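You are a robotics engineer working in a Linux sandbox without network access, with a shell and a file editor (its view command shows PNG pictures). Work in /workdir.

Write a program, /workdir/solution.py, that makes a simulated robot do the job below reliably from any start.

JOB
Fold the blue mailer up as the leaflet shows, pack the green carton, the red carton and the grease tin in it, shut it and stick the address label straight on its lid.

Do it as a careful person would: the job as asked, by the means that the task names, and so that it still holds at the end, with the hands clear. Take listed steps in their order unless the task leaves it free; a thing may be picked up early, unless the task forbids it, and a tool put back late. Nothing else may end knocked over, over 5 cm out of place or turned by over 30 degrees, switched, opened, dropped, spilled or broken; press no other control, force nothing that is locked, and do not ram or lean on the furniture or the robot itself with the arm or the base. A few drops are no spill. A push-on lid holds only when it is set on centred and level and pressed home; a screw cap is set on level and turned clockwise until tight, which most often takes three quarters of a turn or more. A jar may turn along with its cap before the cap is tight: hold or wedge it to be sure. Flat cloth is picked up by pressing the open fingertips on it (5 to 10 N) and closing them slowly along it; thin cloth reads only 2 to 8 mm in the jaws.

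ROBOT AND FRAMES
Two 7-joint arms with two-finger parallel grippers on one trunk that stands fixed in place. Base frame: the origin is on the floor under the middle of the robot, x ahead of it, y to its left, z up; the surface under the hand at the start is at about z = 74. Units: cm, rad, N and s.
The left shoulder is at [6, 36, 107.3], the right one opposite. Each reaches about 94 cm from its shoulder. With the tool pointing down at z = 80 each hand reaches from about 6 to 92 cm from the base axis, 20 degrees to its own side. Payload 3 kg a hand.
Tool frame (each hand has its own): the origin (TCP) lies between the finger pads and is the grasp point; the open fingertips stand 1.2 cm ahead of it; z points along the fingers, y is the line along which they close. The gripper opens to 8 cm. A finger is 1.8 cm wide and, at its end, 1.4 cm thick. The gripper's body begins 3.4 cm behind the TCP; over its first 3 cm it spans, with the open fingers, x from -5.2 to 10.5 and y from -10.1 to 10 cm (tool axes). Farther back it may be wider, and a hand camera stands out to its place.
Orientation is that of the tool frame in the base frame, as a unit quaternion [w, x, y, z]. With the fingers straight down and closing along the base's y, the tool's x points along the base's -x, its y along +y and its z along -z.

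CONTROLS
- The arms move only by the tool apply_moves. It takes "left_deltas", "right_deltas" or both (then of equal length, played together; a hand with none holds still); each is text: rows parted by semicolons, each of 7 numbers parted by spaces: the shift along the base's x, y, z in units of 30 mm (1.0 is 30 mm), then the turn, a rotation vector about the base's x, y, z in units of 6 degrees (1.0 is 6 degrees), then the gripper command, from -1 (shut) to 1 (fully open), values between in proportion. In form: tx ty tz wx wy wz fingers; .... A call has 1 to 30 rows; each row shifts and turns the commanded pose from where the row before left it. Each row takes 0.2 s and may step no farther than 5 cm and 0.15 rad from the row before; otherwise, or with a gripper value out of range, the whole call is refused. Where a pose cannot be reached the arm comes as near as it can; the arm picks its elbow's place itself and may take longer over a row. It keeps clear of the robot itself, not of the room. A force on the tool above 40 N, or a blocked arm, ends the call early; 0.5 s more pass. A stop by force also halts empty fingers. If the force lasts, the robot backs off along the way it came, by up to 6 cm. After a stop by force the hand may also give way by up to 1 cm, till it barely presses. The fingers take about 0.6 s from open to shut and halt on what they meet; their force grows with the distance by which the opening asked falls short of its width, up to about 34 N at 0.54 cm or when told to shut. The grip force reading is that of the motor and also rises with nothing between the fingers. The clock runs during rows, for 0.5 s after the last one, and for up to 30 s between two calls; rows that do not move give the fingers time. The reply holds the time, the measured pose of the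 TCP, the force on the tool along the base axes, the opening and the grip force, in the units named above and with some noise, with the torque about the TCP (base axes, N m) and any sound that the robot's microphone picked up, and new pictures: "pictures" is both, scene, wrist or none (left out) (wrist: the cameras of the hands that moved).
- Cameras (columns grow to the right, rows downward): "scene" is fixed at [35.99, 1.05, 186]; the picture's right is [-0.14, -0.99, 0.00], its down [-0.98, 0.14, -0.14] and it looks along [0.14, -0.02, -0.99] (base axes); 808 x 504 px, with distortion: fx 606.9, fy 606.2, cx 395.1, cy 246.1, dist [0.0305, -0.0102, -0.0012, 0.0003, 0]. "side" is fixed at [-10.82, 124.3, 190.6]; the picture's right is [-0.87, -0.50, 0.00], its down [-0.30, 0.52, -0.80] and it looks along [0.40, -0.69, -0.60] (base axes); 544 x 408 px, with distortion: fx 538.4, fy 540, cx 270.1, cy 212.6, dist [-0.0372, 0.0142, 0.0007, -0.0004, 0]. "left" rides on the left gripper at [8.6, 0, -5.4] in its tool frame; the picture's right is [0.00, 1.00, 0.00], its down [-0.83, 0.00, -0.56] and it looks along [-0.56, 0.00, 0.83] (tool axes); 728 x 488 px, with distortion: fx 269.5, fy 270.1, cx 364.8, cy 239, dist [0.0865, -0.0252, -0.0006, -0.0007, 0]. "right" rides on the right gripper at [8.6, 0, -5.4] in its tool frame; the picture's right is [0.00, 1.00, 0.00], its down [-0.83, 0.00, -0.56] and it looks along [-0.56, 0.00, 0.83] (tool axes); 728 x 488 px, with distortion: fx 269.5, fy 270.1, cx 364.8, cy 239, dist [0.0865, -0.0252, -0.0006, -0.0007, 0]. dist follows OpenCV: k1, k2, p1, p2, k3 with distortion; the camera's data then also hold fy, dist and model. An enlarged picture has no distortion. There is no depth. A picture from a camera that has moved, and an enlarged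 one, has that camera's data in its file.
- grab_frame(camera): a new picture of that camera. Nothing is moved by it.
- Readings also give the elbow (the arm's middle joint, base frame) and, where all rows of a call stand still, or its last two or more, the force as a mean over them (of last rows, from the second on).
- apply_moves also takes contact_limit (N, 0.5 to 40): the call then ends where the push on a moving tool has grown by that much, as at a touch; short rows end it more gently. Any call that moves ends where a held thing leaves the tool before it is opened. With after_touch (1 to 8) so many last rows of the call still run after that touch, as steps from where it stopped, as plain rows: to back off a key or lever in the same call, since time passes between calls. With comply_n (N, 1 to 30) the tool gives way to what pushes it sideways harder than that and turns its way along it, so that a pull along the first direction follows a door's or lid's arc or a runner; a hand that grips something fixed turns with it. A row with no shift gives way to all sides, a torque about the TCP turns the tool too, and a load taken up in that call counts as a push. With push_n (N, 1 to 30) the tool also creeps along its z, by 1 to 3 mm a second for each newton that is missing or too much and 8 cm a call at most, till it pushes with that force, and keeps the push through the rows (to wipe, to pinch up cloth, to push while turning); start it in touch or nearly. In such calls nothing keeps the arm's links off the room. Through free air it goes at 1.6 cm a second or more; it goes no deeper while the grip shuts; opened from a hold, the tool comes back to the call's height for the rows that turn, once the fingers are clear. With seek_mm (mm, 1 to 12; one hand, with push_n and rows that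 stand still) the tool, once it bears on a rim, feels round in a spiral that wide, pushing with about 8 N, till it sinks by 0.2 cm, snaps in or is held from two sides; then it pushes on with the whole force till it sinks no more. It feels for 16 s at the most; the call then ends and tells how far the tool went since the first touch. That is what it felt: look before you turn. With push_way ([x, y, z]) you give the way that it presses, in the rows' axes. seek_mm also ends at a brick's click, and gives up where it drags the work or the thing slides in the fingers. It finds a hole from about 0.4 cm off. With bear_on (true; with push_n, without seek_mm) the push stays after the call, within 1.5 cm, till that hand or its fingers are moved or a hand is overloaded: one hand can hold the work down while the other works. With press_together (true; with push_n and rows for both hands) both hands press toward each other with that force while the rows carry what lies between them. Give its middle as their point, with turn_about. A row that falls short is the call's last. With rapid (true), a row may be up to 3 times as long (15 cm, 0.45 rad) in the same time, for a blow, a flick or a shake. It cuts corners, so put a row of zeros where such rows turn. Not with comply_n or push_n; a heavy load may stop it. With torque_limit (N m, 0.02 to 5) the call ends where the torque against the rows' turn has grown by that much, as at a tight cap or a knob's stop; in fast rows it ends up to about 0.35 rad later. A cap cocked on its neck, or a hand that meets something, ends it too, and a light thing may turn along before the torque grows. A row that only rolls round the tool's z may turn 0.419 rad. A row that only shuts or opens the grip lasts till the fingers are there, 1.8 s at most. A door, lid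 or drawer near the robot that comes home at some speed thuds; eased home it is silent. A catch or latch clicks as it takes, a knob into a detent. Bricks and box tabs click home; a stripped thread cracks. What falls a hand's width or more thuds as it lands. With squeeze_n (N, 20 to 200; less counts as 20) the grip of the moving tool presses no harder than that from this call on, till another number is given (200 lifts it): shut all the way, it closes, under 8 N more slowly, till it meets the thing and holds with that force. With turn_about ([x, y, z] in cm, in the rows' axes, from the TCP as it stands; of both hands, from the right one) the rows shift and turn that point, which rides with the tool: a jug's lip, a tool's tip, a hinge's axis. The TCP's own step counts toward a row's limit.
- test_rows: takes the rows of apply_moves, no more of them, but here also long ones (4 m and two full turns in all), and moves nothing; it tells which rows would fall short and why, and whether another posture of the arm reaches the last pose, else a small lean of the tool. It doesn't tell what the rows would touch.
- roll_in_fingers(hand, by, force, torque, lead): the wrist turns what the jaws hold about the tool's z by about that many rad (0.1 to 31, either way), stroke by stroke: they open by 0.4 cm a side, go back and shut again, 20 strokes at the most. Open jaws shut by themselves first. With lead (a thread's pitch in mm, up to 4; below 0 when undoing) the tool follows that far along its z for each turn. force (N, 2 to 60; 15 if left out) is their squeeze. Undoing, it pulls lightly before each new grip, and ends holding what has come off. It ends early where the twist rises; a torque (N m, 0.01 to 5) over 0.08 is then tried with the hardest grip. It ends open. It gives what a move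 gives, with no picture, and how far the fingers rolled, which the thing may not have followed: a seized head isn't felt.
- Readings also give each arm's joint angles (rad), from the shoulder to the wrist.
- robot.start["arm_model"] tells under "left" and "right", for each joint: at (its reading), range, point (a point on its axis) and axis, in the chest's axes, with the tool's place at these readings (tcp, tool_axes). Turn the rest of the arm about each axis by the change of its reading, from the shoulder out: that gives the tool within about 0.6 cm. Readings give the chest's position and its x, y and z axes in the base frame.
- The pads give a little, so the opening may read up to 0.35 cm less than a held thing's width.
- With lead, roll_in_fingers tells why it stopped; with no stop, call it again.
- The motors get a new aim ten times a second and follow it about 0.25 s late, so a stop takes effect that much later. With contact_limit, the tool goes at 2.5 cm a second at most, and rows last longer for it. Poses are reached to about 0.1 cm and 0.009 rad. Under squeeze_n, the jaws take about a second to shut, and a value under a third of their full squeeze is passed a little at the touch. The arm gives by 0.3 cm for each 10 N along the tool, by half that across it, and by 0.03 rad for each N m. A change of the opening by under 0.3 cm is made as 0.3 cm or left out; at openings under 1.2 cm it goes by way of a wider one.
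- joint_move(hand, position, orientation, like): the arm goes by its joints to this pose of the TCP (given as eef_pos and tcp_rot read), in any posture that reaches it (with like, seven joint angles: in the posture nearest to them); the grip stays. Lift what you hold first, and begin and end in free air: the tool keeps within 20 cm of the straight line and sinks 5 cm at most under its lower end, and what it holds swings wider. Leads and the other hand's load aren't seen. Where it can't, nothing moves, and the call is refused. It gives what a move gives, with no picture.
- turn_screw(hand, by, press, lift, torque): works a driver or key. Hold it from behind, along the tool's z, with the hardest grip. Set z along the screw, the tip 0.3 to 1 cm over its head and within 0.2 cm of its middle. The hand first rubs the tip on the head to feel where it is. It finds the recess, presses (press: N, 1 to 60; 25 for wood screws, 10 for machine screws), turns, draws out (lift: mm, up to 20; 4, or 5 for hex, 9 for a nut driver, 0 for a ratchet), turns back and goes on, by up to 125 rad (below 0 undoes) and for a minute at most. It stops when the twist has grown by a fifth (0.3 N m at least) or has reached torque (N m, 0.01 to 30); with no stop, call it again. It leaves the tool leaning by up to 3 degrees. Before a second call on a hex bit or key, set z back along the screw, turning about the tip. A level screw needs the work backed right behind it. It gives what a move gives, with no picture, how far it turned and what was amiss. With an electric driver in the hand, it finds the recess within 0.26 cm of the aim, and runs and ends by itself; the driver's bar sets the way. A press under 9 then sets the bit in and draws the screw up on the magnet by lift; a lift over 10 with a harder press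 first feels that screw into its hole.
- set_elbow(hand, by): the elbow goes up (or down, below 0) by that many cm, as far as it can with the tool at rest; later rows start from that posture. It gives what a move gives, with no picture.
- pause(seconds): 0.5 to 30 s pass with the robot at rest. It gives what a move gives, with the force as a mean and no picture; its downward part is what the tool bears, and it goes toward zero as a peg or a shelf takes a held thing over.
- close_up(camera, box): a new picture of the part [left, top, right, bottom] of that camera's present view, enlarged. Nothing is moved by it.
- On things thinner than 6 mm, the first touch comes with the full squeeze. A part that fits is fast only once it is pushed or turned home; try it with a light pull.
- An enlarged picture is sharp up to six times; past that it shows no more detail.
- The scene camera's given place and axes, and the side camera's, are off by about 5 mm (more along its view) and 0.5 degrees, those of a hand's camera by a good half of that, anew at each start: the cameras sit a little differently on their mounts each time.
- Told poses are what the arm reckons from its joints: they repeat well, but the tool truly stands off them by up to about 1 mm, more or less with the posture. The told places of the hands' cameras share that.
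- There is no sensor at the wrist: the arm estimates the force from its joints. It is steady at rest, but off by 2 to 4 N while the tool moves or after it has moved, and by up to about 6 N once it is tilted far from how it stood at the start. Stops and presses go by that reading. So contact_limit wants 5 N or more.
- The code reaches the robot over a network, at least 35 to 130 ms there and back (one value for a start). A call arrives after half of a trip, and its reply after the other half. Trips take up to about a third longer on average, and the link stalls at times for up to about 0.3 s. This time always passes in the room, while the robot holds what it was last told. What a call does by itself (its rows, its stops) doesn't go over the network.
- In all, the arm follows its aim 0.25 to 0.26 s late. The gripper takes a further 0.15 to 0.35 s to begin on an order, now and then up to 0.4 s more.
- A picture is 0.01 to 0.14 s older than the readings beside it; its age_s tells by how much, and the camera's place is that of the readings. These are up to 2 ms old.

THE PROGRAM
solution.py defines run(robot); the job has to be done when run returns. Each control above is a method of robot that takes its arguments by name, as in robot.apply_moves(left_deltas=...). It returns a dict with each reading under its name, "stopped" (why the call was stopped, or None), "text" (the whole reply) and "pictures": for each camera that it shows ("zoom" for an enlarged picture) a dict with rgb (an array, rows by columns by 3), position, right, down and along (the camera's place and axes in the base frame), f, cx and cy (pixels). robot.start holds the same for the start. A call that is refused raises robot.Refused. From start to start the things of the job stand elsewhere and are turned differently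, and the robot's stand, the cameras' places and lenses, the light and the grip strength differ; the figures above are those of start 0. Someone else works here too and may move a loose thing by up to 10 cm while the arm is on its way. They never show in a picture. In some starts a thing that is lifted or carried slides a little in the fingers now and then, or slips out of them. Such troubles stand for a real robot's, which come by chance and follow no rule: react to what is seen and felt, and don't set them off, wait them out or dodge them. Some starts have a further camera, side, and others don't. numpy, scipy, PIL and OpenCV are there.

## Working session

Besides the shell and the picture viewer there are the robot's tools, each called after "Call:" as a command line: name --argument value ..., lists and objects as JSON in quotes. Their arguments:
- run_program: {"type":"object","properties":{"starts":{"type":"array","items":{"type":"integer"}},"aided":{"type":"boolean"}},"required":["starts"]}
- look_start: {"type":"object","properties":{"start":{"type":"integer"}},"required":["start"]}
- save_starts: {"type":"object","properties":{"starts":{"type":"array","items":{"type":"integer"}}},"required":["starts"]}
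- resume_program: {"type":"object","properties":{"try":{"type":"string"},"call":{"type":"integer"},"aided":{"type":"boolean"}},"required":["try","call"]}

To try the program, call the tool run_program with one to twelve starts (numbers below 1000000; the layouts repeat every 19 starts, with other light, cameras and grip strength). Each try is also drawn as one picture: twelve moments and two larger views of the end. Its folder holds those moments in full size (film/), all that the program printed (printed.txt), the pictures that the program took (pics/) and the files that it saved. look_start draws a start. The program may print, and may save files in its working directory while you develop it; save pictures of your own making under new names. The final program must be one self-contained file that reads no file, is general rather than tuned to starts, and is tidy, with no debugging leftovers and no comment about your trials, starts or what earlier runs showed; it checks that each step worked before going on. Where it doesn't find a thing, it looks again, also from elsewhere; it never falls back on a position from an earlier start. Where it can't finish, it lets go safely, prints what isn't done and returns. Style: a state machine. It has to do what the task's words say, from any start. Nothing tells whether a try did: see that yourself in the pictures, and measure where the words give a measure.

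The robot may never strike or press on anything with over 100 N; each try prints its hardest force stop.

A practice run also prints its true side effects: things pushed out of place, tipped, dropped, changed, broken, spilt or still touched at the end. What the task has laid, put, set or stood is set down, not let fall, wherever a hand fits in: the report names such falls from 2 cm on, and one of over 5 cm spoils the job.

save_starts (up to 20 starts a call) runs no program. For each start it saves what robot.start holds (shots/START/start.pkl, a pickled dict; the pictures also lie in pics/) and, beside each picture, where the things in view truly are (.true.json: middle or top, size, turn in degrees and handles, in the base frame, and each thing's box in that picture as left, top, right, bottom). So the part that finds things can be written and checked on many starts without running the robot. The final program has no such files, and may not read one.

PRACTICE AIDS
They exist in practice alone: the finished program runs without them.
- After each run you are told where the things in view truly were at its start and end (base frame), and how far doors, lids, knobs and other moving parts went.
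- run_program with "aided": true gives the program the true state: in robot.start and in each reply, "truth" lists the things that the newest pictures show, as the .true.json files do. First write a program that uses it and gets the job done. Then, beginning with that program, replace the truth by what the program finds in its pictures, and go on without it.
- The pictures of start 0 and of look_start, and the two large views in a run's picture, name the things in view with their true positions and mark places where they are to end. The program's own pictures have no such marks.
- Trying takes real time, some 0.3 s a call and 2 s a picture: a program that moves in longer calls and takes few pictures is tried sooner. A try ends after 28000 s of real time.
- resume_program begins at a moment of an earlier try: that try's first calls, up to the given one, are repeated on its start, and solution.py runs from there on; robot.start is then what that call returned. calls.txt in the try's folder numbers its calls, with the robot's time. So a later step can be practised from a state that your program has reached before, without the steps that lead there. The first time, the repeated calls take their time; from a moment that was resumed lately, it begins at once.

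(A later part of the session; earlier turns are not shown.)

```bash
cd /workdir && ls runs | tail -12 && cat dev/lg.sh && wc -l dev/f/*.py && cat dev/f/00_head.py dev/f/10_arms.py
```

```text
095_start27
095_start30
095_start31
095_start34
096_start20
096_start23
096_start24
096_start28
096_start29
096_start31
096_start32
096_start34
#!/bin/bash
# condensed log: looks, states, unusual moves
grep -v '^STATE\|^CAL\|straighten\|^#[0-9]* t=[0-9.]* [a-z_:0-9]* \(| [lr] e0\.[0-6][0-9] F-\?[0-9],-\?[0-9],-\?1\?[0-9] o[0-9.]* el[-0-9,]* \)*$' $1/log.txt | cut -c1-${2:-190}
  135 dev/f/00_head.py
  161 dev/f/10_arms.py
   86 dev/f/20_card.py
  259 dev/f/30_sight.py
   75 dev/f/32_eyes.py
  190 dev/f/34_eyes.py
   74 dev/f/40_bench.py
  155 dev/f/50_moves.py
  636 dev/f/60_job.py
   72 dev/f/90_dev.py
   55 dev/f/91_truth.py
   17 dev/f/x1.py
 1915 total
"""Folds a roll-end mailer, packs two cartons and a tin in it, shuts it and labels its lid.

Lengths are in cm and angles in degrees. The mailer's own frame has its origin on the table under
the middle of the floor panel, u along the floor's long side, v toward the lid and z up.
"""
import re
from collections import Counter, namedtuple
from contextlib import suppress

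import cv2
import numpy as np
from scipy.optimize import least_squares
from scipy.spatial.transform import Rotation

TABLE = 74.0
HANDS = ('left', 'right')


class Trouble(Exception):
    """A step did not go as planned."""


# ---------------------------------------------------------------- geometry

def vec(*values):
    return np.array(values, float)


def sin(angle):
    return np.sin(np.radians(angle))


def cos(angle):
    return np.cos(np.radians(angle))


def wrap(angle, low=-180.0, span=360.0):
    return (angle - low) % span + low


def rot(vector):
    """The rotation matrix of a rotation vector in degrees."""
    return cv2.Rodrigues(np.radians(vec(*vector)))[0]


def rotvec(R):
    return np.degrees(Rotation.from_matrix(R).as_rotvec())


def rot_x(angle):
    return rot((angle, 0, 0))


def rot_y(angle):
    return rot((0, angle, 0))


def rot_z(angle):
    return rot((0, 0, angle))


def rise(height):
    return vec(0, 0, height)


TIP = 1.28          # how far the fingertips stand ahead of the TCP
FINGER = 1.45       # a finger's thickness


class Pose(namedtuple('Pose', 'p R jaws rows', defaults=(1,))):
    """A waypoint: the TCP's place and axes, the opening, and the least number of rows to get there."""

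    def shifted(self, du=0.0, dv=0.0, dz=0.0, **changes):
        return self._replace(p=self.p + vec(du, dv, dz), **changes)

    def turned(self, Q, about):
        return self._replace(p=vec(*about) + Q @ (self.p - about), R=Q @ self.R)

    def using(self, jaws, rows=1):
        return self._replace(jaws=jaws, rows=rows)


def tool(azimuth, lean=0.0, roll=0.0):
    """Fingers down, with the hand camera toward the azimuth (0 is +u, 90 is +v).

    The hand leans toward its camera by lean, and toward the azimuth plus 90 by roll.
    """
    return rot_z(azimuth) @ rot_x(-roll) @ rot_y(lean) @ np.diag([1.0, -1.0, -1.0])


def leaning(azimuth, outward, forward):
    """Like tool, but leaning toward +u and toward -v."""
    return rot((forward, outward, 0)) @ tool(azimuth)


def tips_at(point, R, jaws, rows=1, corner=(0, 0, TIP)):
    """The pose that puts this corner of the fingers (tool axes) at the point."""
    return Pose(vec(*point) - R @ corner, R, jaws, rows)


class Frame:
    """The frame of a thing on the table.

    With side -1 it is mirrored in u and the hands swap parts, so one routine serves both ends of
    the mailer: the hand named work is on the side of +u, the hand named aid on the other.
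    """

    def __init__(self, x, y, yaw, side=1):
        self.x, self.y, self.yaw, self.side = x, y, yaw, side
        self.origin = vec(x, y, TABLE)
        self.R = rot_z(yaw) @ np.diag([side, 1, 1])
        self.aid, self.work = HANDS[::side]

    def facing(self, side):
        return Frame(self.x, self.y, self.yaw, side)

    def to_base(self, points):
        return self.origin + np.asarray(points, float) @ self.R.T

    def from_base(self, points):
        return (np.asarray(points, float) - self.origin) @ self.R

    def place(self, pose):
        return pose._replace(p=self.to_base(pose.p), R=self.R @ pose.R @ np.diag([1, self.side, 1]))

    def take(self, pose):
        """The reverse of place."""
        return pose._replace(p=self.from_base(pose.p), R=self.R.T @ pose.R @ np.diag([1, self.side, 1]))

    def offset_from(self, other, radius=10.0):
        """About how far a point at that radius has gone between the two frames."""
        turn = np.radians(abs(wrap(self.yaw - other.yaw)))
        return np.hypot(self.x - other.x, self.y - other.y) + radius * turn


# ---------------------------------------------------------------- the arms

DOWN = tool(180)
PARK = {'left': Pose(vec(58, 38, 108), tool(90, 22), None),
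        'right': Pose(vec(58, -38, 108), tool(-90, 22), None)}
PARK_JOINTS = (-0.1, -0.05, -0.05, 2.12, 0.4, 1.17, -1.9)
MID_YAW = {'left': -75.0, 'right': 75.0}        # the middle of each wrist's range
FAST = dict(step=4.5, turn=8.0)


def split_turn(R, hand):
    """An orientation as a lean (two numbers) and a yaw inside the wrist's range."""
    axis = np.cross(rise(-1), R[:, 2])
    size = np.linalg.norm(axis)
    lean = axis / max(size, 1e-9) * np.degrees(np.arctan2(size, -R[2, 2]))
    Q = rot(-lean) @ R @ DOWN.T
    return vec(lean[0], lean[1], wrap(np.degrees(np.arctan2(Q[1, 0], Q[0, 0])), MID_YAW[hand] - 180))


def join_turn(parts):
    return rot((parts[0], parts[1], 0)) @ rot_z(parts[2]) @ DOWN


Hold = namedtuple('Hold', 'name least')         # what a hand holds, and the opening below which it is gone


class Arms:
    """Plays paths of waypoints (base frame), keeps the newest readings and watches what the hands hold."""

    def __init__(self, robot):
        self.robot = robot
        self.now = dict(robot.start)
        self.aim = {hand: self.pose(hand) for hand in HANDS}
        self.held = {}
        self.clicks = 0

    def call(self, control, **args):
        try:
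            reply = getattr(self.robot, control)(**args)
        except self.robot.Refused as refusal:
            raise Trouble(f'{control} was refused: {refusal}') from None
        self.now.update(reply)
        self.clicks += sum(line.count('click') for line in re.findall(r'heard:.*', reply['text']))
        for hand, hold in list(self.held.items()):
            if self.opening(hand) < hold.least:
                del self.held[hand]
                raise Trouble(f'the {hold.name} has slipped out of the {hand} hand')
        return reply

    def confirm_hold(self, hand, name, least, most):
        """Checks by the opening that the jaws have shut on the thing; it is watched till they open."""
        if not least < self.opening(hand) < most:
            raise Trouble(f'the {name} is not in the {hand} hand')
        self.held[hand] = Hold(name, least)

    def pose(self, hand):
        w, x, y, z = self.now[hand + '_tcp_rot']
        return Pose(vec(*self.now[hand + '_eef_pos']), Rotation.from_quat([x, y, z, w]).as_matrix(),
                    self.opening(hand))

    def tips(self, hand):
        pose = self.pose(hand)
        return pose.p + pose.R[:, 2] * TIP

    def opening(self, hand):
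        return self.now[hand + '_opening']

    def force(self, hand):
        return vec(*self.now[hand + '_force'])

    def wait(self, seconds):
        self.call('pause', seconds=seconds)

    def move(self, paths, step=3.0, turn=6.9):
        """Plays the hands' paths together, waypoint by waypoint; raises Trouble if they are held up."""
        hitches = 0
        while any(paths.values()):
            rows = self.interpolate(paths, step, turn)
            reply = self.play({hand: poses[:30] for hand, poses in rows.items()})
            stop, done = reply['stopped'] or '', 30
            short = re.search(r'\(row (\d+): [^;]*; short by ([\d.]+) cm', reply['text'])
            slid = re.search(r'row (\d+).*left the tool', stop)
            if stop or short or not all(self.on_aim(hand) for hand in rows):
                hitches += 1
                self.settle(rows)
                if slid:                                        # only a flap slid off a finger
                    done = int(slid.group(1))
                elif short and not stop and float(short.group(2)) < 3:      # skirt what is out of reach
                    done = int(short.group(1))
                elif stop or short:
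                    raise Trouble(stop or 'a hand cannot reach its aim')
                else:
                    done = min(30, max(map(len, rows.values())) - 1)
                if hitches > 8:
                    raise Trouble('a hand does not get to its aim')
            paths = {hand: poses[done:] for hand, poses in rows.items()}

    def touch_down(self, hand, pose, step=0.15, limit=7.0):
        """Goes straight toward the pose till the hand, or what it holds, bears on something; gives what is left."""
        rows = self.interpolate({hand: [pose]}, step, 3.0)
        if self.play({hand: rows[hand][:30]}, contact_limit=limit)['stopped']:
            self.settle([hand])
        return np.linalg.norm(self.aim[hand].p - pose.p)

    def play(self, rows, **limits):
        return self.call('apply_moves', **limits, **{
            hand + '_deltas': ';'.join(self.row(hand, pose) for pose in poses) for hand, poses in rows.items()})

    def settle(self, hands):
        """After a stop the robot goes on from where the hands are."""
        for hand in hands:
            self.aim[hand] = self.pose(hand)._replace(jaws=self.aim[hand].jaws)

    def on_aim(self, hand):
        miss = np.linalg.norm(self.pose(hand).p - self.aim[hand].p)
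        return miss < 0.45 + 0.035 * np.linalg.norm(self.force(hand))

    def interpolate(self, paths, step, turn):
        rows = {hand: [self.aim[hand]] for hand in paths}
        for index in range(max(map(len, paths.values()))):
            legs, count = {}, 1
            for hand, path in paths.items():
                start, goal = rows[hand][-1], path[min(index, len(path) - 1)]
                first = split_turn(start.R, hand)
                change = split_turn(goal.R, hand) - first
                swing = 20 * max(np.linalg.norm(rotvec(join_turn(first + change * (t + 0.05))
                                                       @ join_turn(first + change * t).T))
                                 for t in (0, 0.5, 0.95))
                count = max(count, np.linalg.norm(goal.p - start.p) / step, swing / turn,
                            goal.rows if index < len(path) else 1)
                legs[hand] = start, goal, first, change
            count = int(np.ceil(count - 0.01))
            for hand, (start, goal, first, change) in legs.items():
                jaws = start.jaws if goal.jaws is None else goal.jaws
                rows[hand] += [Pose(start.p + (goal.p - start.p) * t, join_turn(first + change * t), jaws)
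                               for t in np.arange(1, count + 1) / count]
        return {hand: poses[1:] for hand, poses in rows.items()}

    def row(self, hand, pose):
        last = self.aim[hand]
        if pose.jaws > last.jaws + 0.1:
            self.held.pop(hand, None)
        shift, turn = np.round(pose.p - last.p, 2), np.round(rotvec(pose.R @ last.R.T), 2)
        self.aim[hand] = Pose(last.p + shift, rot(turn) @ last.R, pose.jaws)
        fingers = np.clip(pose.jaws / 4 - 1, -1, 1)
        return ' '.join(f'{number:.5f}' for number in (*shift / 3, *turn / 6, fingers))

    def park(self, hands=HANDS):
        """Takes the hands up beside the work, their cameras on it and their elbows high."""
        self.move({hand: [PARK[hand]] for hand in hands}, **FAST)
        for hand in hands:
            if np.abs(vec(*self.now[hand + '_joint angles']) - PARK_JOINTS)[[1, 4, 6]].max() > 0.07:
                self.straighten(hand)

    def straighten(self, hand):
        x, y, z, w = Rotation.from_matrix(PARK[hand].R).as_quat()
        self.call('joint_move', hand=hand, position=PARK[hand].p.tolist(), orientation=[w, x, y, z],
                  like=list(PARK_JOINTS))
        self.settle([hand])
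```

```bash
cd /workdir && cat dev/f/20_card.py dev/f/40_bench.py
```

```text
# ---------------------------------------------------------------- the mailer's blank

CARD = 0.3
HALF_DEPTH = 5.66       # from the floor's middle to the front and back creases
WALL = 6.9              # the front wall's height
RIDGE = 23.53           # the tuck flap's crease on the blank
RIM = 7.05              # the height of the shut lid
END = {1: 'right', -1: 'left'}

Panel = namedtuple('Panel', 'parent hinge outward outline')


def blank_panels():
    """Each panel: what it hangs on, a point of its crease, its way out from there, its flat outline."""
    def both(half):
        return np.array(half + [(-u, v) for u, v in reversed(half)])

    panels = {
        'floor': Panel(None, (0, 5.66), (0, -1), both([(9.83, -5.66), (9.83, 5.66)])),
        'front': Panel('floor', (0, -5.66), (0, -1), both([(9.58, -5.66), (9.58, -12.56)])),
        'back': Panel('floor', (0, 5.66), (0, 1), both([(9.58, 5.66), (9.58, 12.6)])),
        'lid': Panel('back', (0, 12.59), (0, 1), both([(8.8, 12.59), (8.8, 23.58)])),
        'tuck': Panel('lid', (0, RIDGE), (0, 1), both([(8.26, RIDGE), (8.26, 27.7), (7.6, 29.2), (6.1, 29.88)]))}
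    ear = [(9.48, 12.38), (12.3, 12.2), (14.8, 10.8), (14.8, 6.35), (14.35, 5.96), (9.48, 5.96)]
    wing = [(8.7, 12.83), (9.7, 12.95), (10.7, 13.35), (11.8, 14.05), (12.9, 15.1), (14.72, 17.5),
            (14.72, 20.8), (8.7, 22.93)]
    for sign, end in END.items():
        for name, parent, outline in (
                ('outer', 'floor', [(9.83, -5.8), (16.85, -5.8), (16.85, 5.8), (9.83, 5.8)]),
                ('top', end + ' outer', [(16.73, -5.42), (17.41, -5.4), (17.41, 5.4), (16.73, 5.42)]),
                ('inner', end + ' top', [(17.41, -5.4), (24.16, -5.1), (24.16, 5.1), (17.41, 5.4)]),
                ('front ear', 'front', [(u, -v) for u, v in ear]),
                ('back ear', 'back', ear),
                ('wing', 'lid', wing)):
            panels[f'{end} {name}'] = Panel(parent, (sign * outline[0][0], 0), (sign, 0),
                                            np.array(outline) * (sign, 1))
    return panels


PANELS = blank_panels()


def placement(name, folds):
    """The turn and shift that take a panel from the flat blank into the mailer's frame."""
    panel = PANELS[name]
    R, t = placement(panel.parent, folds) if panel.parent else (np.eye(3), np.zeros(3))
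    hinge = vec(*panel.hinge, CARD / 2)
    Q = rot(vec(panel.outward[1], -panel.outward[0], 0) * folds.get(name, 0.0))
    return R @ Q, t + R @ (hinge - Q @ hinge)


def on_panel(name, folds, u, v, depth=0.0):
    """Where a point of the flat blank is once folded; depth 0 is the face that ends up outside."""
    R, t = placement(name, folds)
    return R @ vec(u, v, depth) + t


def finger_points(jaws, fingers):
    """The fingers' edges in the tool frame, from the tips back."""
    z = np.arange(TIP, -2.6, -0.1)
    half_width = np.interp(-z, [-TIP, -0.93, 0.67, 2.57], [0.55, 0.87, 0.87, 1.0])
    thickness = np.interp(-z, [0.67, 2.57], [FINGER, 2.8])
    return np.array([[sx * half_width[i], sy * (jaws / 2 + outer * thickness[i]), z[i]]
                     for i in range(len(z)) for sy in fingers for sx in (-1, 1) for outer in (0, 1)])


def touching(name, folds, R, jaws, along, lever, rows=2, gap=0.0, fingers=(1,)):
    """The pose at which the fingers bear on a panel's outer face.

    The fingertip's nearest corner is lever from the crease, and its middle at along on the crease.
    """
    panel = PANELS[name]
    out = vec(*panel.outward, 0)
    crease = np.abs(np.cross(out, rise(1)))
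    hinge = vec(*panel.hinge, 0) @ out
    Q, t = placement(name, folds)
    points = finger_points(jaws, fingers) @ R.T @ Q
    tip = points[:4 * len(fingers)]
    p = out * (hinge + lever - (tip @ out).min()) + crease * (along - (tip @ crease).mean())
    points = points + p
    span = panel.outline @ crease[:2]
    over = ((points @ out <= (panel.outline @ out[:2]).max())
            & (points @ crease >= span.min()) & (points @ crease <= span.max()))
    return Pose(Q @ (p - rise(points[over, 2].max() + gap)) + t, R, jaws, rows)


# ---------------------------------------------------------------- where to work


Block = namedtuple('Block', 'frame half_u half_v')          # something that stands on the table

# For each step: the room that it needs before and behind the mailer's middle, the most x that the
# arms are good for, the wanted y, and the boxes (u0, u1, v0, v1) that the mailer and the hands
# sweep at the height of the order board and at that of the label feeder.
Stage = namedtuple('Stage', 'before behind most y low high')
FLAT_BLANK = [(-24.2, 24.2, -6, 6), (-15, 17, -6, 30)]
STAGES = {
    'back wall': Stage(5.5, 32, 50.5, 3, FLAT_BLANK, FLAT_BLANK),
    'left wall': Stage(12, 24, 60, 3, [(-26, 0, -6, 21), (-29, 0, -3, 1)], [(0, 24.2, -6, 6)]),
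    'right wall': Stage(12, 22, 60, 10, [(-10, 0, -6, 6)], [(0, 34, -11, 17), (0, 25, 0, 24), (0, 40, -3, 2)]),
    'packing': Stage(12, 20, 58, 0, [(-20, 0, -6, 6)], [(0, 16, -20, 10)]),
}


def box_points(u0, u1, v0, v1):
    u, v = np.meshgrid(np.linspace(u0, u1, 16), np.linspace(v0, v1, 8))
    return np.stack([u.ravel(), v.ravel(), np.zeros(u.size)], -1)


def clearance(points, block):
    """How far the nearest of the points (last but one axis) keeps from the block; negative inside."""
    beyond = np.abs(block.frame.from_base(points)[..., :2]) - (block.half_u, block.half_v)
    return (np.linalg.norm(np.maximum(beyond, 0), axis=-1) + np.minimum(beyond.max(-1), 0)).min(-1)


def label_frame(label):
    return Frame(*label.top[:2], wrap(label.yaw, -180, 180))


class Bench:
    """The free table: the x of its front edge and of the leaflet's foot, and what stands at its sides."""

    def __init__(self, edge, rear, board, label):
        self.edge, self.rear, self.label = edge, rear, label
        self.board = Block(board, 6, 12.5)
        self.feeder = Block(Frame(*label_frame(label).to_base((0, 4.3, 0))[:2], label.yaw), 6, 5.9)

    def height_at(self, point):
        return TABLE + BOARD_TOP * (clearance(point[None], self.board) < 0)

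    def place_for(self, step, side):
        """The square place for that step that keeps best clear of the board and the feeder."""
        stage = STAGES[step]
        least = self.edge + stage.before
        most = max(min(self.rear - stage.behind, stage.most + 2), least)
        wanted = vec(min(most, stage.most), stage.y)
        x, y = np.meshgrid(np.arange(most, max(least, wanted[0] - 7) - 0.1, -0.5), np.arange(-14, 26, 0.5))
        places = np.stack([x.ravel(), y.ravel(), np.zeros(x.size)], -1)
        stretch = np.maximum(places[:, 0] + 0.44 * (places[:, 1] - stage.y) - stage.most, 0)
        cost = (self.crowding(places, -90, stage.low, stage.high) + 0.2 * stretch ** 2
                + 0.03 * (places[:, 0] - wanted[0]) ** 2 + 0.004 * (places[:, 1] - wanted[1]) ** 2)
        return Frame(*places[cost.argmin(), :2], -90, side)

    def push_for(self, frame, need):
        """The shift in u and v that brings the flat blank so much nearer to the edge, clear of the rest."""
        slants = np.linspace(-0.6, 0.6, 13)
        shifts = np.stack([slants, -np.ones(13), np.zeros(13)], -1)
        shifts *= need / -(shifts @ frame.R[0])[:, None]
        cost = self.crowding(frame.to_base(shifts), frame.yaw, FLAT_BLANK, FLAT_BLANK) + 2 * slants ** 2
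        return shifts[cost.argmin(), :2]

    def crowding(self, places, yaw, low, high):
        """For each place, a cost that grows as the boxes come nearer to the board or the feeder."""
        cost = 0
        for boxes, block in ((low, self.board), (high, self.feeder)):
            points = np.vstack([box_points(*box) for box in boxes]) @ rot_z(yaw).T
            cost = cost + np.maximum(2.5 - clearance(places[:, None] + points, block), 0) ** 2
        return cost
```

```bash
cd /workdir && cat dev/f/50_moves.py && sed -n 1,330p dev/f/60_job.py
```

```text
# ---------------------------------------------------------------- ways of the hands, in the mailer's frame
# They are written for the end at +u; a mirrored frame makes them serve the other end.

def ease_down(pose, depth):
    """Comes down to a pose that just touches, and on by depth, slowly enough not to strike."""
    return [pose.shifted(dz=3), pose.shifted(dz=0.9), pose.shifted(dz=0.4, rows=3), pose.shifted(dz=0.4),
            pose.shifted(dz=-depth, rows=int(np.ceil((0.4 + depth) / 0.05)))]


def hold_down(u, v, azimuth, lean, roll=0.0, jaws=8.0, depth=0.45):
    """The hover, the way down and the way up of a hand that pins flat card to the table."""
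    R, toward = tool(azimuth, lean, roll), vec(cos(azimuth), sin(azimuth), 0)
    touch = tips_at((u, v, 0.15 + FINGER * sin(roll)), R, jaws, corner=(0.85, 0, TIP))
    down = ease_down(touch, depth + 0.15)
    down[-1] = down[-1].shifted(*(-0.25 * (depth + 0.15) * toward))      # the leaning hand gives sideways
    return touch.shifted(dz=12), down, [touch.shifted(dz=0.5, rows=3), touch.shifted(dz=12)]


def front_wall_path(angle):
    """Shut fingers get under the front wall, which stands at that angle, and fold it well past upright."""
    def under_edge(fold, reach, rows=3, back=0.0):
        edge = (6.5, -HALF_DEPTH - WALL * cos(fold) - back, WALL * sin(fold))
        return tips_at(edge, tool(-90, 17), 0, rows, corner=(-0.87, 0, TIP - reach))

    def on_face(fold, lean, lever, rows=3, gap=0.0):
        return touching('front', {'front': fold}, tool(-90, lean), 0, 6.5, lever, rows, gap, (1, -1))

    if angle < 55:
        fold = [under_edge(angle, -3, 1, 2), under_edge(angle, 1.9, 2, 1), under_edge(angle, 1.9, 2, 0.3)]
        fold += [under_edge(*leg) for leg in ((8, 1.7, 4), (20, 1.45), (30, 1.25), (45, 1.0), (60, 1.2))
                 if leg[0] > angle]
    else:
        fold = [on_face(60, 20, 5.5, 3, 1.0).shifted(dz=4), on_face(60, 20, 5.5, 3, 1.0)]
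    fold += [on_face(a, lean, 5.5) for a, lean in ((75, 22), (90, 25), (110, 30), (125, 30), (135, 30))]
    fold += [on_face(a, 30, -3.9 / cos(a)) for a in (140, 146, 152)]
    back = [on_face(a, lean, 5.2, 2) for a, lean in ((135, 30), (120, 30), (100, 25), (85, 22), (70, 20))]
    return fold, back + [tips_at((9, -9.5, 9.5), tool(-90, 10), 0)]


def wall_grip(front, u, lean, height=5.5):
    """The pose in which the aid hand pinches the front wall from above."""
    return Pose(on_panel('front', {'front': front}, u, -HALF_DEPTH - height, CARD / 2),
                rot_x(90 - front) @ tool(180, lean), 0)


def tipped(pose, angle):
    """The pose swung up with the floor about the back crease."""
    return pose.turned(rot_x(-angle), (0, HALF_DEPTH, CARD / 2))


def floor_raised(grip, angles):
    """Ways of the hand on the front wall that swing the floor up; the wall bends outward on the way."""
    return [tipped(grip.turned(rot_x(0.35 * angle), (0, -HALF_DEPTH, CARD / 2)), angle).using(0, 2)
            for angle in angles]


def behind_tuck(back, lever=4.0, rows=2, gap=0.0):
    """Shut fingers behind the tuck flap, which hold the back wall and the lid at that angle."""
    folds = {'back': back, 'lid': np.interp(back, (40, 80), (0, 12)), 'tuck': 3}
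    return touching('tuck', folds, tool(0, 18), 0, 4, lever, rows, gap, (1, -1))


def on_back_ear(ear, back, rows=2, gap=0.0):
    """One open finger behind the back ear. The push also raises a back wall that leans."""
    azimuth, outward, forward, along, lever, raised = (
        np.interp(ear, (0, 20, 35, 50, 65, 90, 120, 140), column) for column in (
            (-5, -30, -52, -75, -92, -103, -108, -108), (28, 26, 21, 15, 10, 6, 2, 0),
            (3, 10, 12, 12, 12, 14, 16, 18), (8.8, 8.8, 9.2, 9.6, 9.8, 10, 10, 10),
            (4, 4, 4, 4, 3.9, 3.8, 3.8, 3.8), (2, 9, 10, 10, 8, 3, -1, -4)))
    folds = {'back': back + raised * (back < 85), 'right back ear': ear}
    return touching('right back ear', folds, leaning(azimuth, outward, forward), 8, along, lever, rows, gap)


def on_front_ear(ear, rows=2, gap=0.0):
    return touching('right front ear', {'front': 89, 'right front ear': ear}, tool(-90), 8, -9.0, 3.3, rows, gap)


def under_side(u, rows=2):
    return tips_at((u, -1, 4.35), tool(-90, 0, 28), 0, rows, corner=(0, FINGER, TIP))


def on_inner_wall(outer, roll_in, roll, lever, jaws=0.0, rows=2):
    folds = {'right outer': outer, 'right top': roll_in / 2, 'right inner': roll_in / 2}
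    return touching('right inner', folds, tool(-90, 0, roll), jaws, 0, lever, rows)


def astride_side(u, z, roll, jaws, width=None, rows=3):
    """The jaws astride the side wall, with the outer finger's pad at (u, z)."""
    width = jaws if width is None else width
    setback = 2.2 if roll < 0 else 0.0
    return tips_at((u, 0, z + setback), tool(-90, 0, roll), jaws, rows, corner=(0, -width / 2, TIP - setback))


def behind_far_wing(back, rows=3, gap=0.0):
    """The aid hand's shut fingers behind the lid's wing, where they push the back wall upright."""
    point = on_panel('left wing', {'back': back}, -13, 18.8) + vec(0, FINGER + gap, 0)
    return tips_at(point, tool(180, 15), 0, rows)


def on_wing(wing, rows=2, gap=0.0):
    azimuth, outward, forward = (
        np.interp(wing, (0, 30, 60, 90, 120, 160), column) for column in (
            (-55, -70, -90, -95, -97, -97), (12, 9, 5, 0, 0, 0), (0, 3, 6, 10, 15, 22)))
    return touching('right wing', {'back': 89.5, 'right wing': wing}, leaning(azimuth, outward, forward),
                    8, 18.8, 4.4, rows, gap)


def tuck_pinch(tuck, jaws=0.0, rows=2, off=0.0):
    point = on_panel('tuck', {'back': 89.5, 'tuck': tuck}, 5, 28.6 + off, CARD / 2)
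    return Pose(point, rot_x(tuck) @ tool(0), jaws, rows)


def on_tuck_edge(tuck, rows=2, above=0.0):
    """The front finger on the tuck flap's edge, the other behind the lid."""
    folds = {'back': 89.5, 'lid': np.interp(tuck, (25, 45, 90), (0, 2, 5)), 'tuck': tuck}
    return tips_at(on_panel('tuck', folds, 0, 29.88) + rise(above), tool(0), 6.3, rows, corner=(0, 4.05, TIP))


def astride_ridge(lid, tuck, tilt, slack=0.0, reach=1.0, rows=3):
    """The jaws astride the tuck crease: one fingertip on the tuck flap, the other on the lid."""
    ridge = on_panel('lid', {'back': 89.5, 'lid': lid}, 0, RIDGE, CARD / 2)
    slope = lid - 0.5 - tilt
    flap = 180 - slope - tuck
    depth = reach * min(4.3 * cos(slope), 5.2 * cos(flap))
    front = -(depth * sin(max(flap, 0)) + CARD / 2) / cos(flap)
    rear = (depth * sin(slope) + CARD / 2) / cos(slope) + slack
    tips = ridge + rot_x(tilt) @ vec(0, (front + rear) / 2, -depth)
    return tips_at(tips, rot_x(tilt) @ tool(0), rear - front, rows)


def on_lid(lid, jaws, rows=3):
    """The rear fingertip on the lid, 4.3 cm behind the tuck crease."""
    point = on_panel('lid', {'back': 89.5, 'lid': lid}, 0, RIDGE - 4.3)
    return tips_at(point, tool(0), jaws, rows, corner=(0, -jaws / 2, TIP))


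def label_pinch(u, v, z, pitch, jaws, rows=3):
    """The fingers pitched toward +v, with the lower one's tip at (u, v, z)."""
    return tips_at((u, v, z), rot_x(90 - pitch) @ tool(0), jaws, rows, corner=(0, jaws / 2, TIP))


def way_out(pose, frame):
    """From a pose in the base frame: there, back along the fingers till above the walls, then aside and up."""
    here = frame.take(pose)
    clear = here.shifted(*(-np.clip(10.5 - here.p[2], 3, 8) * here.R[:, 2]), rows=3)
    aside = clear.shifted(np.clip(24 - clear.p[0], 0, 14), 3 * np.sign(clear.p[1] - 4), 10)
    return [frame.place(waypoint) for waypoint in (here, clear, aside)]


def frame_held(pose, grip, frame):
    """Where a thing that had that frame has gone with the hand, from the grip to the pose (base frame)."""
    turn = rotvec(pose.R @ grip.R.T)[2]
    return Frame(*(pose.p + rot_z(turn) @ (frame.origin - grip.p))[:2], frame.yaw + turn)


# ---------------------------------------------------------------- the job

LABEL_U = 2.0           # where the leaflet shows the label on the lid
SWING = (((7, 118, 4), (12, 118, 9), (18, 118, 15), (26, 118, 23)),      # lid, tuck flap, the hand's tilt
         ((35, 117, 28), (43, 116, 24), (50, 115, 19), (58, 114, 14)),
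         ((63, 113, 10), (68, 111, 6), (72, 109, 3)))
SHUT = {'lid': 91.0, 'tuck': 88.5}
RESUME = {'back_wall': 'square_up'}            # where a state that was cut short is taken up again
PATIENCE = 15           # how often a state may be entered

# For each of the goods: its place on the floor, how far off its middle and how deep it is gripped.
Slot = namedtuple('Slot', 'u v off_centre depth')
SLOTS = {'green carton': Slot(2.9, 0.65, 0.95, 0.85),
         'red carton': Slot(-2.9, 0.65, 0.95, 0.85),
         'grease tin': Slot(0.0, -0.3, 0.0, 1.2)}


Stuck = namedtuple('Stuck', 'x y z turn')


def locked(end):
    """The folds of a finished end of the mailer."""
    return {end + ' outer': 89.6, end + ' top': 92.5, end + ' inner': 87.0,
            end + ' front ear': 89.5, end + ' back ear': 89.5, 'front': 89.5, 'back': 89.5}


class Job:
    """The state machine. A state checks whether its step is done, does it if not, and names the next state."""

    def __init__(self, robot):
        self.arms = Arms(robot)
        self.eyes = Eyes(self.arms)
        self.mailer = self.bench = self.interrupted = None
        self.folds, self.hoped = dict(FLAT), {}
        self.places = {}                # where each of the goods was last seen or laid
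        self.side = -1                  # the end whose wall is next
        self.squeezes = self.tabs = 0
        self.lean = 0.0                 # of the hand that holds one of the goods
        self.to_do = ['fold the mailer', *(f'pack the {name}' for name in SLOTS), 'shut the lid', 'stick the label']

    def run(self):
        state, visits = 'survey', Counter()
        while state != 'done' and visits[state] < PATIENCE:
            visits[state] += 1
            try:
                state = getattr(self, state)()
            except Trouble as trouble:
                print(f'{state}: {trouble}')
                if state != 'recover':
                    self.interrupted = RESUME.get(state, state)
                state = 'recover'

    # -------- moving and looking

    def go(self, frame, work=None, aid=None, **options):
        paths = {}
        for hand, path in ((frame.work, work), (frame.aid, aid)):
            if path is not None:
                paths[hand] = [frame.place(pose) for pose in ([path] if isinstance(path, Pose) else path)]
        self.arms.move(paths, **options)

    def expect(self, *loose, **hoped):
        """Notes which folds the step may change, and the angles that it works toward."""
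        self.hoped = dict(hoped, **{name: self.folds[name] for name in loose})

    def look(self, *free):
        """Measures the mailer's place and the named folds anew, with the hands where they are."""
        self.mailer, self.folds = self.eyes.find_mailer(self.mailer, [self.folds], free, parked=False)

    def stand_back(self, in_doubt=False):
        """Parks the hands and sees what the step has done."""
        self.arms.park()
        guesses = [dict(self.folds, **self.hoped)] + [self.folds] * in_doubt
        self.mailer, self.folds = self.eyes.find_mailer(self.mailer, guesses, tuple(self.hoped), parked=True)
        self.folds['floor'] *= self.folds['floor'] > 6

    def approach(self, side, work=None, aid=None):
        """Brings the hands to their hovers, makes sure that the mailer is still there, and gives its frame."""
        before = self.mailer
        self.go(before.facing(side), work, aid, **FAST)
        self.look()
        if self.mailer.offset_from(before) > 1.0:
            raise Trouble('the mailer has been moved')
        return self.mailer.facing(side)

    def tick_off(self, part):
        self.to_do = [other for other in self.to_do if other != part]

    # -------- holding the mailer by its front wall

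    def hold_card(self, hand, name='mailer'):
        self.arms.confirm_hold(hand, name, 0.12, 0.8)

    def take_front_wall(self, side, u, lean):
        grip, floor = wall_grip(self.folds['front'], u, lean), self.folds['floor']
        frame = self.approach(side, aid=self.round_the_lid(grip) + [tipped(grip.shifted(0, -1, 9, jaws=4), floor)])
        self.go(frame, aid=[tipped(pose, floor) for pose in (
            grip.shifted(0, -0.4, 3, jaws=4), grip.shifted(0, -0.4, jaws=4, rows=3), grip.using(4), grip.using(0, 5))])
        self.hold_card(frame.aid)
        return frame, grip

    def leave_front_wall(self, frame, grip):
        self.go(frame, aid=grip.using(3.5))
        clear = grip.shifted(*(-3 * grip.R[:, 2]), jaws=3.5, rows=3)
        self.go(frame, aid=[clear.shifted(0, -0.5), grip.shifted(-2, -2, 9, jaws=3.5)] + self.round_the_lid(grip))

    def round_the_lid(self, grip):
        return [grip.shifted(-10, -5, 15, jaws=4)] if self.folds['back'] > 60 else []

    def anchor(self, side):
        """Takes the front wall of the finished box, coming in front of the wings; also gives the way back."""
        grip = wall_grip(89.5, -5, 0, 4.8)
        way = [grip.shifted(*shift, jaws=3.4) for shift in ((-12, -7, 15), (0, -5, 7), (0, -0.5, 4.4))]
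        frame = self.approach(side, aid=way[:2])
        self.go(frame, aid=[way[2], grip.shifted(dv=-0.5, jaws=3.4, rows=4), grip.using(3.4, 2), grip.using(0, 5)])
        self.hold_card(frame.aid)
        return frame, grip, [grip.using(3.4, 4)] + [grip.shifted(*shift, jaws=3.4) for shift in (
            (0, -0.8, 0), (0, -0.8, 4.4), (0, -7, 6), (-12, -7, 15))]

    def carry(self, frame, grip, goal, lift):
        """Takes the mailer by its front wall to the goal, its back edge trailing on the table."""
        self.go(frame, aid=grip.shifted(dz=lift, rows=4))
        self.folds['floor'] = 0.0
        try:
            self.go(goal, aid=grip.shifted(dz=lift), step=2, turn=3.4)
        finally:
            self.mailer = frame_held(self.arms.pose(frame.aid), frame.place(grip), frame)
        if self.arms.touch_down(goal.aid, goal.place(grip)) > 0.15:          # the wall has slid in the jaws
            loose = goal.take(self.arms.aim[goal.aid]).using(1.6, 4)
            self.go(goal, aid=[loose, grip.using(1.6, 3), grip.using(0, 5)])
            self.hold_card(goal.aid)
        else:
            self.go(goal, aid=grip)

    # -------- states: the front and back walls

    def survey(self):
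        self.mailer, self.bench = self.eyes.survey()
        self.places = dict.fromkeys(SLOTS, self.bench.board.frame.to_base(rise(BOARD_TOP + GOOD_HEIGHT)))
        return 'front_wall'

    def near_side(self):
        return 1 if self.mailer.yaw < -90 else -1

    def overhang_lacking(self):
        corner = self.mailer.facing(self.near_side()).to_base((6.5, -HALF_DEPTH - WALL, 0))
        return corner[0] - self.bench.edge + 3.2

    def overhang(self):
        """Pushes the blank by its side flaps till the front wall stands out over the table's edge."""
        need = self.overhang_lacking()
        if need < 0.8:
            return 'front_wall'
        self.expect()
        touches = [tips_at((16.6, 7.95, 0.17), tool(0, -18), 0), tips_at((-16.6, 7.95, 0), tool(180), 0)]
        frame = self.approach(1, *[touch.shifted(dz=10) for touch in touches])
        du, dv = self.bench.push_for(frame, need)
        self.go(frame, *[ease_down(touch, 0.15) for touch in touches])
        ways = []
        for hand, touch in zip((frame.work, frame.aid), touches):
            level = frame.from_base(self.arms.pose(hand).p)[2] + 0.07
            start = touch.shifted(0, 0, level - touch.p[2], rows=2)
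            end = start.shifted(du, dv - 0.7)
            ways.append([start, start.shifted(dv=-0.7), end.using(0, int(need / 0.35) + 3),
                         end.shifted(0, 0.6, 0.3), end.shifted(0, 0.6, 10)])
        self.go(frame, *ways)
        self.mailer = Frame(*frame.to_base((du, dv, 0))[:2], frame.yaw)
        self.stand_back()
        return 'overhang'

    def front_wall(self):
        """One hand pins the floor while the other gets under the front wall and folds it over."""
        if self.folds['front'] > 78:
            return 'square_up'
        if self.folds['front'] < 25 and self.overhang_lacking() >= 0.8:
            return 'overhang'
        self.expect(front=87.0, **{end + ' front ear': -12.0 for end in END.values()})
        hover, down, up = hold_down(-2.5, 1.9, 90, 22)
        fold, back = front_wall_path(self.folds['front'])
        frame = self.approach(self.near_side(), tips_at((6.5, -15.5, 9), tool(-90, 12), 0), hover)
        self.go(frame, aid=down)
        self.go(frame, fold)
        self.arms.wait(15)
        self.go(frame, back)
        self.go(frame, [tips_at((15, -3.5, 10), tool(-80), 0), tips_at((21, 1, 17), tool(-45), 0)], up)
        self.stand_back()
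        return 'front_wall'

    def square_up(self):
        """Sets the blank square, where the back wall can be worked on."""
        if self.folds['back'] > 62 and not self.folds['floor']:
            return 'side_wall'
        goal = self.bench.place_for('back wall', self.near_side())
        if self.mailer.offset_from(goal) < 2.0 + self.folds['floor'] / 10:
            return 'back_wall'
        self.expect('floor', 'back', 'front')
        frame, grip = self.take_front_wall(goal.side, -3, 0)
        self.carry(frame, grip, goal, 3.5)
        self.leave_front_wall(goal, grip)
        self.stand_back()
        return 'square_up'

    def back_wall(self):
        """Starts the back crease by swinging the floor up, then folds the wall over by the lid."""
        self.expect('lid', 'front', floor=0.0, back=78.0)
        frame, grip = self.take_front_wall(1, -6.5, 20)
        if self.folds['back'] < 38:
            self.start_back_crease(frame, grip)
        back = self.folds['back']
        self.go(frame, aid=floor_raised(grip, [angle for angle in (45, 35, 25, 15, 5) if angle < self.folds['floor']]
                                        + [0]))
        self.folds['floor'] = 0.0
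        self.go(frame, [tips_at((9, 26, 24), tool(0, 18), 0), behind_tuck(back - 9, 5, gap=1),
                        behind_tuck(back - 3, 5, 3)])
        self.leave_front_wall(frame, grip)
        hover, down, up = hold_down(-20.5, 0, 180, 10, depth=0.6)
        self.go(frame, aid=[hover] + down)
        self.go(frame, [behind_tuck(angle, np.interp(angle, (42, 90), (5, 3.6)))
                        for angle in (50, 60, 70, 85, 95, 105, 115, 125, 132, 137) if angle > back])
        self.arms.wait(15)
        self.go(frame, [behind_tuck(angle) for angle in (125, 110, 95, 80, 70, 62)]
                + [tips_at((7, 17, 28), tool(0, 18), 0)])
        self.go(frame, tips_at((24, 10, 28), tool(0), 0), up)
        self.stand_back()
        return 'square_up'

    def start_back_crease(self, frame, grip):
        other = frame.facing(-1)
        hover, down, up = hold_down(-7.5, 9.3, 90, 22, 8, jaws=0)
        self.go(other, aid=hover, **FAST)
        self.go(other, aid=down)
        self.go(frame, aid=floor_raised(grip, [angle for angle in (5, 12, 20, 30, 40, 50, 60, 70, 77, 83)
                                               if angle > self.folds['floor']]))
        self.folds.update(floor=44.0, back=45.0)
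        self.arms.wait(10)
        self.go(frame, aid=floor_raised(grip, (72, 60, 50, 44)))
        self.go(other, aid=up + [tips_at((-20, 18, 25), tool(180), 0)])

    # -------- states: the side walls

    def side_wall(self):
        """Folds the ears of one end in, and rolls its side wall over them till the tabs click home."""
        end, first = END[self.side], self.side < 0
        closed = self.folds[end + ' outer'] > 80 and self.folds[end + ' top'] + self.folds[end + ' inner'] > 150
        if closed and (self.tabs >= 2 or self.squeezes >= 2):
            self.folds.update(locked(end))
            self.side, self.squeezes, self.tabs = -self.side, 0, 0
            return 'side_wall' if first else 'centre'
        self.expect('lid', **locked(end))
        goal = self.bench.place_for(end + ' wall', self.side)
        frame, grip = self.take_front_wall(self.side, -5.5, 15 if first else 21)
        self.carry(frame, grip, goal, 1.5)
        self.look(*['back'] * first)
        frame = self.mailer.facing(self.side)
        grip = frame.take(goal.place(grip))
        if self.folds[end + ' outer'] < 30:
            self.fold_ears(frame)
        if not closed:
            self.raise_side(frame, grip)
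        if first:
            self.leave_front_wall(frame, grip)
            self.prop_back_wall(frame)
        self.lock_side(frame)
        if first:
            self.go(frame, aid=tips_at((-20, 8, 21), tool(180), 0))
        else:
            self.leave_front_wall(frame, grip)
        self.stand_back()
        return 'side_wall'

    def fold_ears(self, frame):
        back_ear, front_ear = (f'{END[frame.side]} {name}' for name in ('back ear', 'front ear'))
        back = self.folds['back']
        if self.folds[back_ear] < 68:
            start, last = on_back_ear(0, back, 3, gap=1.2), on_back_ear(72, back)
            self.go(frame, [start.shifted(7, 0, 12, rows=1), start.shifted(4, 0, 2, rows=1), start])
            self.go(frame, [on_back_ear(ear, back) for ear in (0, 20, 35, 50, 65, 90, 110, 125, 140, 146)])
            self.folds[back_ear] = 81.0
            self.arms.wait(5)
            self.go(frame, [on_back_ear(110, back), on_back_ear(90, back), last, last.shifted(1, -4, 8, R=tool(-90))])
        if self.folds[front_ear] < 65:
            start, last = on_front_ear(-12, 3, gap=0.8), on_front_ear(65)
            self.go(frame, [start.shifted(dz=7, rows=1), start]
                    + [on_front_ear(ear) for ear in (-12, 0, 20, 40, 60, 80, 100, 120, 140)])
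            self.folds[front_ear] = 78.0
            self.arms.wait(5)
            self.go(frame, [on_front_ear(110), on_front_ear(85), last, last.shifted(1, 0, 12)])
        self.look(*['back'] * (frame.side < 0), back_ear, front_ear)
        if min(self.folds[back_ear], self.folds[front_ear]) < 55:
            raise Trouble('an ear is not folded in')

    def raise_side(self, frame, grip):
        """Lifts the mailer so that a finger gets under the side flap, which it then folds up and over."""
        def lifted(share, rows=2):
            up = max(share, 0)
            tilt = rot_x(12 * up * first) @ rot_y(-4 * up)
            return grip.turned(tilt, grip.p).shifted(dz=(7 if first else 4.6) * share, rows=rows)

        first = frame.side < 0
        self.go(frame, under_side(28).shifted(dz=12), [lifted(0.3, 3), lifted(1, 5)])
        self.go(frame, [under_side(26), under_side(23.5, 5)])
        self.go(frame, [under_side(u, 3) for u in (23.3, 22.9, 22.4, 22.0)],
                [lifted(share) for share in (0.6, 0.3, 0.1, -0.02)])
        self.go(frame, [on_inner_wall(*leg) for leg in (
            (32, 14, 28, 4.8), (42, 14, 25, 4.8), (52, 14, 25, 4.8), (65, 14, 25, 4.8), (78, 14, 20, 4.7),
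            (90, 15, 15, 4.5))])
        self.go(frame, on_inner_wall(90, 20, 15, 4.5, 5.4, 5))
        self.go(frame, [on_inner_wall(90, roll_in, 15, 4.7, 5.4) for roll_in in (35, 50, 65, 80)])

    def prop_back_wall(self, frame):
        start = behind_far_wing(self.folds['back'] - 8, 2, gap=2)
        self.go(frame, aid=[start.shifted(-7, -12, 6), start.shifted(-7, 0, 2), start]
                + [behind_far_wing(back) for back in (70, 80, 88, 90)])

    def lock_side(self, frame):
        """Sinks the jaws astride the wall, shuts them on it and rocks them till both tabs are home."""
        self.go(frame, [astride_side(10.6, 6.2, 15, 5.4), astride_side(10.4, 4.5, 12, 5.4),
                        astride_side(10.3, 3.1, 0, 5.4, rows=4)])
        clicks = self.arms.clicks
        self.go(frame, [astride_side(10.1, 3.2, 0, jaws) for jaws in (4.6, 3.8, 3.0, 2.2)])
        self.go(frame, astride_side(10, 3.2, 0, 0, 1.6))
        for roll in (3, 5, 7, 9):
            self.go(frame, astride_side(10, 3.2, roll, 0, 1.0))
            if self.arms.opening(frame.work) < 1.0:
                break
        self.go(frame, [astride_side(10, 3.2, -roll, 0, (0.92 + 2.2 * sin(roll)) / cos(roll))
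                        for roll in (0, 5, 10, 15)])
        self.squeezes, self.tabs = self.squeezes + 1, self.tabs + self.arms.clicks - clicks
        self.go(frame, astride_side(10, 3.2, -15, 3.2, 1.5))
        self.go(frame, [tips_at((9.5, 0, 4.5), tool(-90), 4.5, 3), tips_at((10, -1, 9.3), tool(-90), 4.5),
```

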